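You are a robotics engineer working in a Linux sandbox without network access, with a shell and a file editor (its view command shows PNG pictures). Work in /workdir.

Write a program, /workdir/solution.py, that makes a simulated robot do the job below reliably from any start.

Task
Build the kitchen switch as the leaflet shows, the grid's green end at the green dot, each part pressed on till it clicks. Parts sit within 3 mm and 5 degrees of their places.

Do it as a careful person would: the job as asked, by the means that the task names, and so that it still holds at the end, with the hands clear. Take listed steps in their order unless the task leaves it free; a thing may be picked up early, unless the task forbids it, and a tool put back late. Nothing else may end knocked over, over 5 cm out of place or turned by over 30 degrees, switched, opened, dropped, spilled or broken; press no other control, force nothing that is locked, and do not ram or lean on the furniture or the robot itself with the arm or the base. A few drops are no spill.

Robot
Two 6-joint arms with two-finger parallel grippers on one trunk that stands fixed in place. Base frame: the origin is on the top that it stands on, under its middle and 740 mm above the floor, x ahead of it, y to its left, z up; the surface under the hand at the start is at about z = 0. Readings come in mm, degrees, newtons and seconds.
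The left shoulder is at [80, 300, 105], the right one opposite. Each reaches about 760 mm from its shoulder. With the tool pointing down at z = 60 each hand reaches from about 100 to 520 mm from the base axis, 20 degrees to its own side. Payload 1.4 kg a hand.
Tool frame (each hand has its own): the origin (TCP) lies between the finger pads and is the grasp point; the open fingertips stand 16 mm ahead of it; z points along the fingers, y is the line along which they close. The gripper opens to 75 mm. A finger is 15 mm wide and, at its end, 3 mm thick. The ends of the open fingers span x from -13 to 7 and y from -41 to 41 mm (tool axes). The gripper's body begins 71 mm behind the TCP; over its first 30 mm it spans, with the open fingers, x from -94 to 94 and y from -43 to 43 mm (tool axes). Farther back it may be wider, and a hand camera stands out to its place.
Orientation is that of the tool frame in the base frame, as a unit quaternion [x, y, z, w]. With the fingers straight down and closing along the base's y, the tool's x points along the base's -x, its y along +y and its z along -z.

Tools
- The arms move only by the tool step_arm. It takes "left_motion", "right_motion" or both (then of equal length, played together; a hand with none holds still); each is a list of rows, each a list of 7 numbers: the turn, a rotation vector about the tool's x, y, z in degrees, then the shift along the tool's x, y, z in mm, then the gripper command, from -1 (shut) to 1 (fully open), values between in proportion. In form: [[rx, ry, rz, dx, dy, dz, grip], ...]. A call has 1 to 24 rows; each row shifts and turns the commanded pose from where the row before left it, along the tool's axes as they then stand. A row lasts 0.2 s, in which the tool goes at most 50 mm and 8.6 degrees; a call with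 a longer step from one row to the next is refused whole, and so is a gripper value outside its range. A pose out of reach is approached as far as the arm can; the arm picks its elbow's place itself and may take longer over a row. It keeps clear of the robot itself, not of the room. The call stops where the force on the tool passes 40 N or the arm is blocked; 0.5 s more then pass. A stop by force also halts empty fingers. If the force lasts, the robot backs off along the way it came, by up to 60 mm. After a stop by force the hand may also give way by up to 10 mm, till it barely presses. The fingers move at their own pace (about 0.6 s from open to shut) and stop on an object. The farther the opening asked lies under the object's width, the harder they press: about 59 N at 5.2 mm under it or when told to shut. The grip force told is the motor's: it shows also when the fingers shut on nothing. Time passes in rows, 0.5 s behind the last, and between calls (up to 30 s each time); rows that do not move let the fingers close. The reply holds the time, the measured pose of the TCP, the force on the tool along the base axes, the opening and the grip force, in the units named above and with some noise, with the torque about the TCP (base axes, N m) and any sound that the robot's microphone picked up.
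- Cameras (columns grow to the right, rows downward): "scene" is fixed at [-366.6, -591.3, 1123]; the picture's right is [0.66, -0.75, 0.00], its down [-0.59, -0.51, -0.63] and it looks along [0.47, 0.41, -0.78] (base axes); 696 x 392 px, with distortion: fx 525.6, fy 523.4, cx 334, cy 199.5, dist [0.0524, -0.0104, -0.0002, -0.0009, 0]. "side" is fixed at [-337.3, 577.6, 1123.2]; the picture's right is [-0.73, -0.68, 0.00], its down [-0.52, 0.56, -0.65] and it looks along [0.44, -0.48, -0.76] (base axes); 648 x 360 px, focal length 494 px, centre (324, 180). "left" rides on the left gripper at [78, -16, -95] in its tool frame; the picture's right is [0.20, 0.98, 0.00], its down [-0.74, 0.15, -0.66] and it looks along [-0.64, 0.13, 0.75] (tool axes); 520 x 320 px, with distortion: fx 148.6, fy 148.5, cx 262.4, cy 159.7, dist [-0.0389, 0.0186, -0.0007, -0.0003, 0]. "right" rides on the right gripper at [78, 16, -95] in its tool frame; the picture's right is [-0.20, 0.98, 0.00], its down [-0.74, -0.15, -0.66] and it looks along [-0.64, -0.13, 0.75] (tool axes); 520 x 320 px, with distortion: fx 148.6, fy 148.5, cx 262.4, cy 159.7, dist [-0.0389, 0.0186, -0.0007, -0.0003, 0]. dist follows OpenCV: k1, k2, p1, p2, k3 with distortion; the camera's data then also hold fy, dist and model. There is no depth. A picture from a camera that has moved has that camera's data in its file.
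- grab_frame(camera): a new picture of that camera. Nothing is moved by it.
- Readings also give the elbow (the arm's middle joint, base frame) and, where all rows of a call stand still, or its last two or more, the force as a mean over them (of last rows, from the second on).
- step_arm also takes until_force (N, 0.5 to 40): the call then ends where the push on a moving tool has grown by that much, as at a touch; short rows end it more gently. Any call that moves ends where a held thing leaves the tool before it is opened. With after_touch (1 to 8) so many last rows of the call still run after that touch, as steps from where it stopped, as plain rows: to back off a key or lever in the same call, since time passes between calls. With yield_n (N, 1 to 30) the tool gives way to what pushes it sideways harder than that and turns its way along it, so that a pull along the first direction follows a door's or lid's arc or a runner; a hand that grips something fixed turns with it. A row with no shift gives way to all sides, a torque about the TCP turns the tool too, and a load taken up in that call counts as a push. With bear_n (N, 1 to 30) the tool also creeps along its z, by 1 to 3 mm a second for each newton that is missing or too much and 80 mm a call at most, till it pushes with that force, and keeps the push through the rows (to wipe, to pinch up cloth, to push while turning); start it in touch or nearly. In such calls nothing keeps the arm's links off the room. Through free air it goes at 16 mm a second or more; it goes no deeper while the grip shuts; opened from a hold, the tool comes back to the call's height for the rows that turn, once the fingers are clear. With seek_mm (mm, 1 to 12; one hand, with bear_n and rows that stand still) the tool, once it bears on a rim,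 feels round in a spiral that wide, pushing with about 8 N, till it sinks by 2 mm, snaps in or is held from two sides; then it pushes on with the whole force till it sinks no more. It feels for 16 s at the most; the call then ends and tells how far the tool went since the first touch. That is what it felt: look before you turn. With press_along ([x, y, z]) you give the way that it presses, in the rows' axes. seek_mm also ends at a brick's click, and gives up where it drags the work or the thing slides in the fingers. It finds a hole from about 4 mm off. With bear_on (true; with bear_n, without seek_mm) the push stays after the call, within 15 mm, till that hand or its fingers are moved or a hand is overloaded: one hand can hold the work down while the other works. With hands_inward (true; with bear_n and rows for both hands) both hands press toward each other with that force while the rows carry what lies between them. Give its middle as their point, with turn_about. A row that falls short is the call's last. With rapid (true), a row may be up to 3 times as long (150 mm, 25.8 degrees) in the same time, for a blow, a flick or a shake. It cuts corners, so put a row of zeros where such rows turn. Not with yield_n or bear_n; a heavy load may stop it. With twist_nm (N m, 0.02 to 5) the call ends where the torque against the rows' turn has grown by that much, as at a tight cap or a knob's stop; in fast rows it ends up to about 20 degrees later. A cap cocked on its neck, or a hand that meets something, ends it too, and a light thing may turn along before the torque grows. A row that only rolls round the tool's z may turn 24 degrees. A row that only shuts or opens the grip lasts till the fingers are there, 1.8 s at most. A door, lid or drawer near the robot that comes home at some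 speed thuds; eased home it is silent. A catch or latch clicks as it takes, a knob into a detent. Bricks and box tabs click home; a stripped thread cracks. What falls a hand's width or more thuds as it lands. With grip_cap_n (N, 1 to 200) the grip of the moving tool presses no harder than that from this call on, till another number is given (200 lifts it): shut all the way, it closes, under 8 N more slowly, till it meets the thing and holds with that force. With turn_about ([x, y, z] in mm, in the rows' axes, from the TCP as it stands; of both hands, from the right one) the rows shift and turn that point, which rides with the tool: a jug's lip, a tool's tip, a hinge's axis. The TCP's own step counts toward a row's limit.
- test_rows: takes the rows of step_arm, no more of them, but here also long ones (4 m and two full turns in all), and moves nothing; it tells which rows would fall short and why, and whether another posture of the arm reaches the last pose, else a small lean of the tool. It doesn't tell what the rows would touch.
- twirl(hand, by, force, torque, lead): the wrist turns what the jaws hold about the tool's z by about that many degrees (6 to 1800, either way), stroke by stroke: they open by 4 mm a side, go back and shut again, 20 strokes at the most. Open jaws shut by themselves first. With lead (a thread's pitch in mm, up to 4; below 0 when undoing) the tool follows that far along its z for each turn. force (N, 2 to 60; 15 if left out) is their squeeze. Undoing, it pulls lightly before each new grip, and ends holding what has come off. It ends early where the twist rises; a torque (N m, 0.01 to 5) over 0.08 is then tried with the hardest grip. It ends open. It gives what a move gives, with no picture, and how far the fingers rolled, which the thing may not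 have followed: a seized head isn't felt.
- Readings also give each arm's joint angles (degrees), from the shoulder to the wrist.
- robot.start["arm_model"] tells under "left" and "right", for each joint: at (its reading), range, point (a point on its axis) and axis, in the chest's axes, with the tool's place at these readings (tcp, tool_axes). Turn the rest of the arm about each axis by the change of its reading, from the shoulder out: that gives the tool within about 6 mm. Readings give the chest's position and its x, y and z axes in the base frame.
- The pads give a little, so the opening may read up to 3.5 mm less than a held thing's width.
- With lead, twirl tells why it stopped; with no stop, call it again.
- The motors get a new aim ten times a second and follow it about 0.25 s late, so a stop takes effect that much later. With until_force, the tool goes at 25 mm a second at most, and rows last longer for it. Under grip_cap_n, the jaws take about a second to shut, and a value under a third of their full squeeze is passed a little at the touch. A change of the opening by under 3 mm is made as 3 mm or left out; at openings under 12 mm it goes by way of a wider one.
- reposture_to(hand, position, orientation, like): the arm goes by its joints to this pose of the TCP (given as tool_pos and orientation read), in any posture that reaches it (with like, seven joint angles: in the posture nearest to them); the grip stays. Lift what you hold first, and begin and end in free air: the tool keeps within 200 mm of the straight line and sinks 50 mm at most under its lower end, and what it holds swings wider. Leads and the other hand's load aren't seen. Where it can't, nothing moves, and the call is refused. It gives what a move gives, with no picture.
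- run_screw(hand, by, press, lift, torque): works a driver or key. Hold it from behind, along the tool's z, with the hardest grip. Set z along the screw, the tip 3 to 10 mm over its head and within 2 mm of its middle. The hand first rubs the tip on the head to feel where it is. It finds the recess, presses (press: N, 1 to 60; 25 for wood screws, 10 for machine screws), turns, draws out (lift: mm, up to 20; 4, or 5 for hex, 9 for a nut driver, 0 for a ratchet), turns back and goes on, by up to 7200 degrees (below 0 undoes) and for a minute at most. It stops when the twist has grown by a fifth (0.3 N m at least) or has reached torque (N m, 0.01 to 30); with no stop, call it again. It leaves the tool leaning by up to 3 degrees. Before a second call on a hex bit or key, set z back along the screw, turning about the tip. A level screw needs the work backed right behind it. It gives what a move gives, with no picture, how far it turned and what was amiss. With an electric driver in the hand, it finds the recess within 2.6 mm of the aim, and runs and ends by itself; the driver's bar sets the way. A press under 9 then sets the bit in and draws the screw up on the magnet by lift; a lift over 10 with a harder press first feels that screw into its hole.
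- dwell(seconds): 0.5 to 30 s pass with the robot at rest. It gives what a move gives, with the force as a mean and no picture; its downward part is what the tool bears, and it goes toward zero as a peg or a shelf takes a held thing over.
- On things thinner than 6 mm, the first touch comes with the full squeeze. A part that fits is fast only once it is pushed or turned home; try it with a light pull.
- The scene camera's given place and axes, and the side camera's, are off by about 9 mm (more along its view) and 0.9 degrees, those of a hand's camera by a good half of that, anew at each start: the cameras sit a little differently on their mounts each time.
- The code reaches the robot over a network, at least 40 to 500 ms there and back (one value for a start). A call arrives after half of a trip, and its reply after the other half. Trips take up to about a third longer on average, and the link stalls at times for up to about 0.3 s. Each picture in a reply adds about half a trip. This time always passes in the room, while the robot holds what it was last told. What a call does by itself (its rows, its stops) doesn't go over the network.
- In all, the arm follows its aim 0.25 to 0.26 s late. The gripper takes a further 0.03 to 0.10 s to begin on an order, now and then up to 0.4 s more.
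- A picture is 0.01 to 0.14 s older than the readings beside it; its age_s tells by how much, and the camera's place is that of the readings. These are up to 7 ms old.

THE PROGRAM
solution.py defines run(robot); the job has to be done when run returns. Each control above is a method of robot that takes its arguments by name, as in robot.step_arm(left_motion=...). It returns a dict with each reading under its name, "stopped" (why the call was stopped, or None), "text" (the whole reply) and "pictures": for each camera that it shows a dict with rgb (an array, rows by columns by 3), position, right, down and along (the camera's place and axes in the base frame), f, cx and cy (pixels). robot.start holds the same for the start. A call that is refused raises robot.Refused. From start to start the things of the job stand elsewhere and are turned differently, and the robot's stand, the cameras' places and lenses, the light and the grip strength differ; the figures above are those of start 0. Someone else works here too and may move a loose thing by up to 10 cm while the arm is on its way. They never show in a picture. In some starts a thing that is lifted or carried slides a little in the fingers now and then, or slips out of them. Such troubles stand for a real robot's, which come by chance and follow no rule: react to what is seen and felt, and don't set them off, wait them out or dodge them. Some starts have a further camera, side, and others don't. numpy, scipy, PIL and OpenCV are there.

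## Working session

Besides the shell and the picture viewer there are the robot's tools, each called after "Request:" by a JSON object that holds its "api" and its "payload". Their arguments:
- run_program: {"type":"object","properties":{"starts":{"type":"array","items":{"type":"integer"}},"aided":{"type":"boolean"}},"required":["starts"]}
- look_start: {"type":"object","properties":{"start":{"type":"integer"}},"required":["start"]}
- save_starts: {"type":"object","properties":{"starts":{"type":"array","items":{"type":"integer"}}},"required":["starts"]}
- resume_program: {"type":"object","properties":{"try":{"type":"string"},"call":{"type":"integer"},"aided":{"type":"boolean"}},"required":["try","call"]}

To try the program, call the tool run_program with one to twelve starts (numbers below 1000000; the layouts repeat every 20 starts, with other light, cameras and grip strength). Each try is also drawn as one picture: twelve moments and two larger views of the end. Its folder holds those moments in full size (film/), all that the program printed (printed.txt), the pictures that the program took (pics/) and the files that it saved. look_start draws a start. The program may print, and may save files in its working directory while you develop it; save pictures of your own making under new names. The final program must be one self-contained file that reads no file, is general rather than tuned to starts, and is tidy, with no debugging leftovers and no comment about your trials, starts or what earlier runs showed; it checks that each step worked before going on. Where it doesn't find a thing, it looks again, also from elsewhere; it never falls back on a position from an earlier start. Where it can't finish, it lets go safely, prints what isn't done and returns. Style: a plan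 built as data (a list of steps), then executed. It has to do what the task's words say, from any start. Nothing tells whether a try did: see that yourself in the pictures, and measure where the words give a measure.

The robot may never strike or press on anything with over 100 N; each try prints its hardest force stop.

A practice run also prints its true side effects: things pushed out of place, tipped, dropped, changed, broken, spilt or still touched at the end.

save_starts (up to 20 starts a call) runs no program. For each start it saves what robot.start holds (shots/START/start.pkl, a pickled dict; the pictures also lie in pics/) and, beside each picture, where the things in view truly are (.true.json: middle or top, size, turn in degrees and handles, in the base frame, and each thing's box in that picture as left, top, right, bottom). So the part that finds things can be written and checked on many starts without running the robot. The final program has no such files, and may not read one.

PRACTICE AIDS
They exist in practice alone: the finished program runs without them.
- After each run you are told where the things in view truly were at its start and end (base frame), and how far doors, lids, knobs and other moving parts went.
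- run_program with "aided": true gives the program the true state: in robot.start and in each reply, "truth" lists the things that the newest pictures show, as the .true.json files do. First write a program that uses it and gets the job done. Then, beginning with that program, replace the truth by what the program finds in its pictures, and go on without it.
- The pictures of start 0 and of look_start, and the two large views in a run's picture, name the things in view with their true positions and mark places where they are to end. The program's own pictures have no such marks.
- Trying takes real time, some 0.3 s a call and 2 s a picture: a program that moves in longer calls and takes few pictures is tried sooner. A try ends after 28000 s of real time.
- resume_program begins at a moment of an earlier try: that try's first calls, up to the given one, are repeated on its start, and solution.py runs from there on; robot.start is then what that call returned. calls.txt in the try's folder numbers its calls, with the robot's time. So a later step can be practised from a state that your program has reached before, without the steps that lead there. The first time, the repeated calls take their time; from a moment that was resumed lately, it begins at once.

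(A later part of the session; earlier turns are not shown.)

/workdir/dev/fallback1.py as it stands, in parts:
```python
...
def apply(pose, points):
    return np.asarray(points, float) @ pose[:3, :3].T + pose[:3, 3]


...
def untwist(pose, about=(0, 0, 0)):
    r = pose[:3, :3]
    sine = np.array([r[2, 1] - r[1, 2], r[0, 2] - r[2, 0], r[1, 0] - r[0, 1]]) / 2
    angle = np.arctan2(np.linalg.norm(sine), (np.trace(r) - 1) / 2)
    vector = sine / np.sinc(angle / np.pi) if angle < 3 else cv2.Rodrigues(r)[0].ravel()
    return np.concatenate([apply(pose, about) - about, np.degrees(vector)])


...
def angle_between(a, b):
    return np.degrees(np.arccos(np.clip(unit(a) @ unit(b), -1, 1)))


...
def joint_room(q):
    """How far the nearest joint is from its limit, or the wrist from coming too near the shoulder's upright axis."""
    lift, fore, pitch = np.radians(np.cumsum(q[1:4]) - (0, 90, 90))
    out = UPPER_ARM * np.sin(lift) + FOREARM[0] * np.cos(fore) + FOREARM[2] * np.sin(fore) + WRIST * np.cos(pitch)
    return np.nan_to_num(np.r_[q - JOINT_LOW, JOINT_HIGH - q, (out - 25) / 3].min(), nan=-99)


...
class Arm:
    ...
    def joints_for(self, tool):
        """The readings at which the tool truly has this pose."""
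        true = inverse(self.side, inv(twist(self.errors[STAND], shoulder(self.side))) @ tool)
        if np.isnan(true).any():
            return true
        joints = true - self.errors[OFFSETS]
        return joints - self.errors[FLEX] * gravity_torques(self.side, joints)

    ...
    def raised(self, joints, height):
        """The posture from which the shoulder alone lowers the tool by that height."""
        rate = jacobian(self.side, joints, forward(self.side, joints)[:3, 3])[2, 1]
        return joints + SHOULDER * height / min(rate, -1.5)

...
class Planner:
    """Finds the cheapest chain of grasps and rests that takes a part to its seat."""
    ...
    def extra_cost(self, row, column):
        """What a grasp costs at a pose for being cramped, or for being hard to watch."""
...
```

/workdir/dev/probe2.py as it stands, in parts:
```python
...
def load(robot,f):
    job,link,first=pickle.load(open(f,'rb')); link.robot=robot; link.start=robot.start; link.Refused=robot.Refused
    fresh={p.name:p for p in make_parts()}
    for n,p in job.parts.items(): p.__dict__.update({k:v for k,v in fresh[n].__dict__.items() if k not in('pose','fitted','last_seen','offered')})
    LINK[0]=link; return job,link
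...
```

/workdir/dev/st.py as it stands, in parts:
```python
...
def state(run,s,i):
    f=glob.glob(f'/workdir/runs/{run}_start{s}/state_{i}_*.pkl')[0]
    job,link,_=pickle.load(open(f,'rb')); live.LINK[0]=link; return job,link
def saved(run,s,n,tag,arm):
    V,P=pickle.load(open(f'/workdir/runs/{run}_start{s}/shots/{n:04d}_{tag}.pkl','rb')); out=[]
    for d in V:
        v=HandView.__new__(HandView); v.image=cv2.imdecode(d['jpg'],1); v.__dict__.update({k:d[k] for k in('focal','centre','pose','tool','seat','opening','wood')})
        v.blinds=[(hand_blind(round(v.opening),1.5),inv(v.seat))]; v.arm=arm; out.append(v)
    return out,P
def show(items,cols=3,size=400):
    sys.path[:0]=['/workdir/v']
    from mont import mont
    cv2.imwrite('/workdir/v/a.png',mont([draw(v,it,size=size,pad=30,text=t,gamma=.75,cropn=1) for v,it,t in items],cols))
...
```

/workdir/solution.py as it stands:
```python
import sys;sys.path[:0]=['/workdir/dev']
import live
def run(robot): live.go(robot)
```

```bash
cd /workdir; cat > /tmp/t3.py <<'E'
import sys;sys.path[:0]=['/workdir/dev']
from st import *
job,link=state('028',5,7); part=job.parts['fuse carrier']; arm=job.room.arms[1]
V,P=saved('028',5,615,'inspect',arm); part.pose=P[0]
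board=job.scout.boards[arm]; print(untwist(inv(board.pose)@part.pose), (inv(board.pose)@part.pose)[:3,:3])
pl=Planner(job.room,job.scout.block,part,[])
for row in (0,1):
  for c,(a,g) in enumerate(pl.holds):
    if a is arm and np.isfinite(pl.costs[row,c]):
        tool=pl.poses[row]@g.pose; q=a.joints_for(tool)
        tilt=angle_between(tool[:3,2],-UP)*np.sign(tool[2,0])
        print(row,'tilt %d'%tilt,g.width,g.opening,'room %.0f'%joint_room(q),'tipz %.1f'%apply(tool,FINGERTIPS)[2],[round(pl.gauges[a,g.opening](a.raised(q,h)),1) for h in (0,12,30,55)] if joint_room(q)>2 else '', 'seat',np.isfinite([pl.extra_cost(r,c) for r in (2,3)]))
show([(v,[(CARRIER,P[0]),(board.shape,board.pose)],'') for v in V[:3]],3,400)
E
python3 /tmp/t3.py
```

```text
[ 19.98  37.3   17.3   97.79 -25.92 120.26] [[-0.18 -0.49  0.85]
 [ 0.1  -0.87 -0.48]
 [ 0.98 -0.    0.2 ]]
0 tilt -63 23.7 40.2 room 25 tipz 14.3 [np.float64(-26.0), np.float64(-16.8), np.float64(-2.6), np.float64(9.7)] seat [False False]
0 tilt -63 23.7 33.7 room 25 tipz 14.3 [np.float64(-26.0), np.float64(-16.8), np.float64(-2.6), np.float64(9.7)] seat [False False]
0 tilt 63 23.7 40.2 room -0 tipz 19.4  seat [ True False]
0 tilt 63 23.7 33.7 room -0 tipz 19.4  seat [ True False]
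0 tilt -53 23.7 40.2 room 32 tipz 17.0 [np.float64(-5.6), np.float64(1.5), np.float64(13.1), np.float64(32.2)] seat [False False]
0 tilt -53 23.7 33.7 room 32 tipz 17.0 [np.float64(-4.3), np.float64(2.5), np.float64(13.1), np.float64(32.2)] seat [False False]
0 tilt -45 23.7 40.2 room 37 tipz 17.2 [np.float64(-4.9), np.float64(1.2), np.float64(20.3), np.float64(35.0)] seat [False False]
0 tilt -45 23.7 33.7 room 37 tipz 17.2 [np.float64(-4.6), np.float64(2.0), np.float64(19.2), np.float64(35.0)] seat [False False]
0 tilt -38 23.7 40.2 room 42 tipz 16.9 [np.float64(-4.5), np.float64(1.1), np.float64(19.7), np.float64(35.0)] seat [False False]
0 tilt -38 23.7 33.7 room 42 tipz 16.9 [np.float64(-4.1), np.float64(1.1), np.float64(19.4), np.float64(35.0)] seat [False False]
0 tilt 38 23.7 40.2 room 2 tipz 21.2  seat [ True False]
0 tilt 38 23.7 33.7 room 2 tipz 21.2  seat [ True False]
0 tilt -30 23.7 40.2 room 48 tipz 16.5 [np.float64(-4.8), np.float64(1.0), np.float64(19.6), np.float64(35.0)] seat [False False]
0 tilt -30 23.7 33.7 room 48 tipz 16.5 [np.float64(-3.3), np.float64(1.0), np.float64(19.5), np.float64(35.0)] seat [False False]
0 tilt 30 23.7 40.2 room -0 tipz 18.8  seat [ True False]
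0 tilt 30 23.7 33.7 room -0 tipz 18.8  seat [ True False]
0 tilt -22 23.7 40.2 room 51 tipz 16.7 [np.float64(-5.2), np.float64(1.5), np.float64(20.1), np.float64(35.0)] seat [False False]
0 tilt -22 23.7 33.7 room 51 tipz 16.7 [np.float64(-3.7), np.float64(1.5), np.float64(18.8), np.float64(35.0)] seat [False False]
0 tilt 22 23.7 40.2 room -3 tipz 18.3  seat [False False]
0 tilt 22 23.7 33.7 room -3 tipz 18.3  seat [False False]
0 tilt -12 23.7 40.2 room 43 tipz 16.6 [np.float64(-5.7), np.float64(2.0), np.float64(18.6), np.float64(35.0)] seat [False False]
0 tilt -12 23.7 33.7 room 43 tipz 16.6 [np.float64(-4.4), np.float64(2.0), np.float64(18.2), np.float64(35.0)] seat [False False]
0 tilt 12 23.7 40.2 room -6 tipz 17.0  seat [False False]
0 tilt 12 23.7 33.7 room -6 tipz 17.0  seat [False False]
0 tilt -1 23.7 40.2 room 33 tipz 19.0 [np.float64(-5.4), np.float64(5.0), np.float64(20.7), np.float64(35.0)] seat [False False]
0 tilt -1 23.7 33.7 room 33 tipz 19.0 [np.float64(-5.0), np.float64(5.0), np.float64(21.0), np.float64(35.0)] seat [False False]
0 tilt 1 23.7 40.2 room -11 tipz 15.5  seat [False False]
0 tilt 1 23.7 33.7 room -11 tipz 15.5  seat [False False]
0 tilt 36 18.2 34.7 room -8 tipz 15.6  seat [False False]
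0 tilt 36 18.2 28.2 room -8 tipz 15.6  seat [False False]
0 tilt -36 18.2 34.7 room -32 tipz 12.6  seat [False False]
0 tilt -36 18.2 28.2 room -32 tipz 12.6  seat [False False]
0 tilt 56 18.2 34.7 room -40 tipz 17.6  seat [False False]
0 tilt 56 18.2 28.2 room -40 tipz 17.6  seat [False False]
0 tilt -56 18.2 34.7 room -43 tipz 14.1  seat [False False]
0 tilt -56 18.2 28.2 room -43 tipz 14.1  seat [False False]
```

View /workdir/v/a.png

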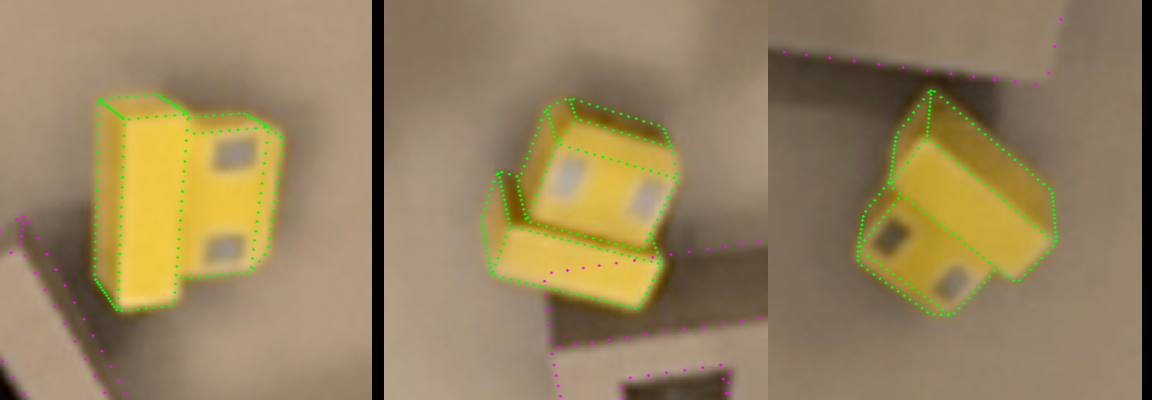

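```bash
cd /workdir; cat > /tmp/t4.py <<'E'
import sys;sys.path[:0]=['/workdir/dev']
from st import *
for f in sorted(glob.glob('runs/0[12][468]_start*/state_8_*.pkl')):
    try: job,link,_=pickle.load(open(f,'rb'))
    except Exception as e: print(f,e); continue
    t=link.truth; print(f[5:16],[int(t[n]['yaw']-t['switch mounting block']['yaw']+45)%360-45 for n in('fuse carrier','fuse module')],end='; ')
E
python3 /tmp/t4.py; echo; dev/n 028 0 283 375 "descend|slip\?|refind|STEP|land|block 0" | cut -c1-140
```

```text
014_start10 [181, 180]; 014_start3/ [0, 180]; 014_start7/ [181, 180]; 014_start8/ [1, 0]; 016_start1/ [180, 180]; 016_start12 [1, 0]; 016_start2/ [180, 179]; 016_start3/ [0, 180]; 028_start0/ [180, 179]; 028_start13 [180, 180]; 028_start18 [180, 180]; 028_start4/ [180, 180]; 028_start6/ [179, -1]; 028_start9/ [181, 1]; 
 283 opening 29.0 29.7
 285 grasp 0.21 0.67 [-0.74 -0.19 0.09 -0.23 0.61 0.04] 29.0
 285 plan 1.22 r-56(z56 o46) r+40(z29 o46)
 288 grasp 0.18 0.66 [-0.65 -0.37 0.2 0.64 0.97 0.12] 29.0
 288 SLID
 291 peck 0.0 0.0 [-0.59 1.58 17.29 -0.83 1.51 -0.25] lead [-0.15 2.07 0.52 -0.29 0.22 -0.2]
 292 slid [-0.76 1.41 10.08 0.52 0.96 -0.54] lead [0.1 0.74 0.84 -1.68 0.91 -0.1]
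 293 push 6 [296.14 -32.24 80.49] [3.1 -1. 7.5]
 299 stands 0.39 0.85 [0.15 0.7 9.84 -1.95 -2.75 -0.58]
 301 touch [1.03 1.07 -9.23 -1.24 -0.34 -0.24] lead [-0.35 2.81 0.75 -0.98 0.04 -0.2]
 302 push 8 [287.74 -29.24 92.95] [-0.6 -1.4 8.6]
 303 push 14 [287.95 -29.55 92.09] [0.4 -0.9 12.9]
 304 push 20 [287.92 -29.72 90.81] [0.5 -0.9 19.]
 305 push 26 [287.56 -31.65 86.83] [-1.1 0.1 24.]
 306 >> heard: snap
 306 >> stopped in row 4 (right hand): the force on the tool passed its limit at 42 N (the readings are from after the stop); the commanded 
 308 pressed [0.47 -0.23 -1.02 -0.27 -0.18 -0.25]
 320 recognised black switch 0.29 (([286.47, -27.4 , 48.83]), 2)
 320 HOME? black switch 0.29 0.7 -0.1 1.9 True 1
 331 recognised red switch 0.23 (([230.27, -315.96, 21.33]), 87)
 331 HOME? red switch 0.23 279.5 -31.5 103.2 False 0
 331 plan 3.13 r+29(z10 o46) r-57(z9 o46) r+0(z9 o46) r+0(z29 o46)
 335 spot 0.42 1.00 [-0.03 0.15 -1.29 -0.2 0.71 0.2]
 339 spot 0.30 1.00 [-0.08 0.32 -0.77 -0.1 2.16 0.34]
 339 miss [2.03 0.42 1.62]
 340 opening 29.3 29.7
 342 grasp 0.16 0.98 [0.12 0.28 0.13 -0.36 0.35 0.25] 29.3
 342 SLID
 342 plan 2.51 r+14(z48 o46) r-57(z9 o46) r+0(z9 o46) r+0(z29 o46)
 345 grasp 0.53 0.95 [-0.16 0.17 -0.02 -0.08 -0.63 0.14] 29.0
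 346 put down [-2.44 -1.66 0.68 1.32 1.01 0.49] 0.6764904525353117
 359 recognised red switch 0.12 None
 359 TROUBLE the red switch is no longer where it was
```

```bash
cd /workdir; dev/n 028 9 490 650 "descend|  push |slip\?|refind|STEP|land|block 0" | cut -c1-140; echo; dev/n 028 18 380 412 "descend|slip\?|refind|STEP|land|block 0" | cut -c1-140; echo;  dev/n 028 13 735 790 "descend|slip\?|STEP|land|block 0|bore " | cut -c1-140; echo; dev/n 028 6 545 580 "descend|slip\?|refind|STEP|land|block 0" | cut -c1-140
```

```text
 493 spot 0.74 0.83 [-0.23 0.44 -0.06 -0.06 -0.4 0.19]
 497 spot 0.26 0.83 [-0.07 0.58 0.07 0.4 -0.71 0.13]
 497 miss [-0.27 0.37 -0.52]
 498 opening 57.1 58.4
 500 grasp 0.44 0.92 [1.21 -0.3 -0.08 1.35 -0.05 -0.36] 57.1
 500 plan 0.55 l-14(z35 o74) l+1(z45 o74)
 502 grasp 0.31 0.92 [1.11 -0.3 -0.31 1.35 -0.07 -0.4] 57.1
 515 peck 0.0 0.0 [2.31 -2.05 9.53 -0.29 -0.12 -0.12] lead [-0.35 2.48 0.01 -0.13 -0.16 0.]
 518 pushed [2.17 -1.68 10.99 -0.35 -0.19 -0.1]
 520 grasp 0.39 0.92 [1.14 -0.25 -0.27 0.97 -0.17 -0.33] 57.1
 532 peck 0.0 0.0 [-1.17 0.55 8.41 -0.35 0.45 -0.05] lead [-0.29 2.4 -0.28 -0.06 -0.08 0.]
 535 pushed [-0.74 0.57 10.02 -0.38 0.51 -0.01]
 537 grasp 0.50 0.92 [1.36 -0.32 -0.09 0.73 -0.96 -0.28] 57.1
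 548 peck 0.8 0.0 [0.79 0.27 9.42 -0.45 0.11 -0.02] lead [-0.24 2.46 -0.11 0.24 -0.01 0.03]
 551 pushed [1.2 0.03 10.6 -0.59 -0.08 0.03]
 553 grasp 0.49 0.92 [1.34 -0.29 -0.15 0.92 -1.05 -0.28] 57.1
 559 peck -0.8 0.7 [-1.37 -0.25 9.19 -0.72 0.42 -0.05] lead [-0.3 2.58 -0.37 0.22 -0.15 0.05]
 562 pushed [-1.64 -0.67 10.36 -0.74 0.34 -0.12]
 564 grasp 0.54 0.92 [1.38 -0.32 -0.2 0.85 -1.52 -0.27] 57.1
 574 peck 0.1 -1.3 [0.67 -0.79 8.94 -0.78 0.19 0.03] lead [-0.24 2.51 -0.3 -0.09 -0.29 0.02]
 577 pushed [0.93 -0.24 9.59 -0.76 0.21 0.1]
 579 grasp 0.53 0.92 [1.36 -0.27 -0.18 0.67 -1.37 -0.23] 57.1
 584 peck 0.9 1.2 [-0.4 0.55 9.07 -0.6 0.43 -0.05] lead [-0.37 1.94 0.95 -0.71 -0.31 0.04]
 587 pushed [-0.23 0.82 10.33 -0.61 0.42 -0.03]
 589 grasp 0.55 0.92 [1.41 -0.26 -0.14 0.35 -1.66 -0.23] 57.1
 594 peck -1.7 -0.3 [-0.95 -0.84 9.99 -0.35 0.59 0.13] lead [-0.07 1.71 1.32 -1.26 -0.34 -0.04]
 597 pushed [1.94 -2.05 13.66 -0.6 -0.2 0.05]
 599 grasp 0.57 0.91 [1.41 -0.34 -0.2 0.99 -2.03 -0.26] 57.1
 602 peck 1.7 -1.1 [2.29 -0.6 9.19 0.55 0.25 -0.08] lead [-0.17 2. 0.9 -0.63 -0.35 0.07]
 605 pushed [1.53 -0.79 8.18 0.73 0.77 -0.13]
 606 TROUBLE the cover doesn't go in
 607 plan 1.89 l-2(z71 o74) l+2(z9 o74) l+0(z9 o74) l+0(z45 o74)
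 609 grasp 0.50 0.92 [1.36 -0.31 0.09 0.87 -0.98 -0.26] 57.1
 611 put down [-0.19 0.09 0.65 0.14 -0.19 0.28] 0.6528634879786139
 623 recognised cover 0.47 (([329.48, 180.67, 16.11]), 0)
 623 HOME? cover 0.47 275.7 -35.7 37.7 False 0
 623 plan 1.10 l+0(z9 o74) l+0(z45 o74)
 627 spot 0.56 1.00 [0.04 -0.62 0.04 0.07 -0.46 -0.02]
 633 spot 0.51 1.00 [0.22 -0.8 0.22 0.15 -0.47 -0.04]
 633 miss [0. -0.87 0.05]
 634 opening 57.1 58.4
 636 grasp 0.51 0.92 [0.41 -0.15 0.04 0.52 0.08 0.27] 57.1
 636 plan 0.50 l-9(z46 o74) l+0(z45 o74)
 638 grasp 0.43 0.93 [0.38 -0.09 -0.05 0.14 0.14 0.21] 57.1
 642 peck 0.0 0.0 [-0.2 -0.49 8.29 -0.43 0.3 0.06] lead [-0.05 2.36 0.2 -0.27 0.06 0.1]
 645 pushed [-0.46 -0.16 0.38 -0.1 1.19 0.11]

 386 spot 0.44 1.00 [-2.27 0.23 -0.85 0.12 -0.27 -0.42]
 386 miss [2.51 -1.34 1.68]
 392 spot 0.57 1.00 [-1.88 -0.03 -0.24 -0.45 -0.06 -0.53]
 392 miss [0.78 0.14 -0.78]
 393 opening 36.3 29.7
 395 TROUBLE the red switch wasn't caught well
 406 recognised red switch 0.40 (([335.14, 4.83, 57.22]), 87)
 406 HOME? red switch 0.40 114.1 4.4 89.6 False 0
 406 plan 2.13 r-62(z46 o46) r+25(z29 o46)
 412 spot 0.51 1.00 [-2.08 -0.58 0.38 0.13 1.19 -0.64]

 739 recognised knob 0.12 (([523.61, -76.09, 49.56]), 101)
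 745 HOME? knob 0.12 267.9 -15.3 100.9 False 0
 745 plan 6.35 r+61(z38 o37) r-14(z45 o37) r-45(z45 o37) r+45(z66 o37)
 748 spot 0.04 1.00 [0.71 -1.11 0.6 0.05 0.23 0.01]
 748 TROUBLE the knob isn't seen where it should be
 758 recognised knob 0.21 None
 758 TROUBLE the knob is no longer where it was
 776 recognised knob 0.46 (([368.31, -68.18, 10.28]), 89)
 786 recognised knob 0.41 (([368.08, -67.58, 11.21]), 90)

 554 peck 0.0 0.0 [-0.36 -0.09 7.71 -1.18 0.4 -0.07] lead [0. 3.16 -0.98 0.73 0.02 0.18]
 555 push 3 [227.81 -101.33 73.99] [-2.5 4. 2.5]
 556 push 6 [227.77 -101.39 73.47] [-2.3 4. 6.1]
 557 pushed [-0.42 0.27 8.92 -1.15 0.39 -0.03]
 559 grasp 0.51 0.93 [0.32 0.45 -0.08 -0.35 -0.94 0.06] 57.2
 565 peck 0.0 0.0 [-1.04 1.19 8.06 0.07 0.31 0.02] lead [0.19 3.57 -1.93 0.88 0.07 0.2]
 566 push 3 [226.97 -100.91 74.66] [-3. 5.6 3.2]
 567 push 6 [226.91 -101.34 74.2] [-2.2 4.7 5.7]
 568 pushed [-1.36 1.98 9.45 0.37 0.66 0.08]
 570 grasp 0.50 0.93 [0.44 0.41 0.31 -0.46 -1.92 -0.03] 57.2
 570 TROUBLE the left arm can't reach that far
 571 plan 2.19 l+0(z69 o74) l+1(z9 o74) l-19(z9 o74) l-19(z45 o74)
 573 grasp 0.42 0.92 [0.43 0.37 0.45 -0.66 -2.01 0.01] 57.2
 576 put down [0.85 -1.12 -1.12 0.07 0.26 0.26] -1.1165098702104963
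```

```bash
cd /workdir; wc -l src/*; cat dev/build.py
```

```text
      0 src/__pycache__
     89 src/s10_parts.py
    243 src/s11_plan.py
    180 src/s12_scout.py
    306 src/s13_fit.py
     56 src/s14_job.py
    158 src/s1_geo.py
    129 src/s2_solid.py
     86 src/s3_models.py
    142 src/s4_view.py
    122 src/s5_search.py
    365 src/s6_arm.py
    158 src/s7_room.py
    128 src/s8_calib.py
    116 src/s9_survey.py
   2278 total
import glob,re,sys
out=[]
for f in sorted(glob.glob('/workdir/src/s*.py'),key=lambda f:int(re.search(r'/s(\d+)_',f).group(1))):
    out+=[l for l in open(f).read().splitlines() if not l.rstrip().endswith('# DEV')]
s=re.sub(r'\n{4,}','\n\n\n','\n'.join(out))+'\n'
compile(s,'solution.py','exec'); open(sys.argv[1] if len(sys.argv)>1 else '/workdir/solution.py','w').write(s); print(len(s.splitlines()),'lines')wc: src/__pycache__: Is a directory
```

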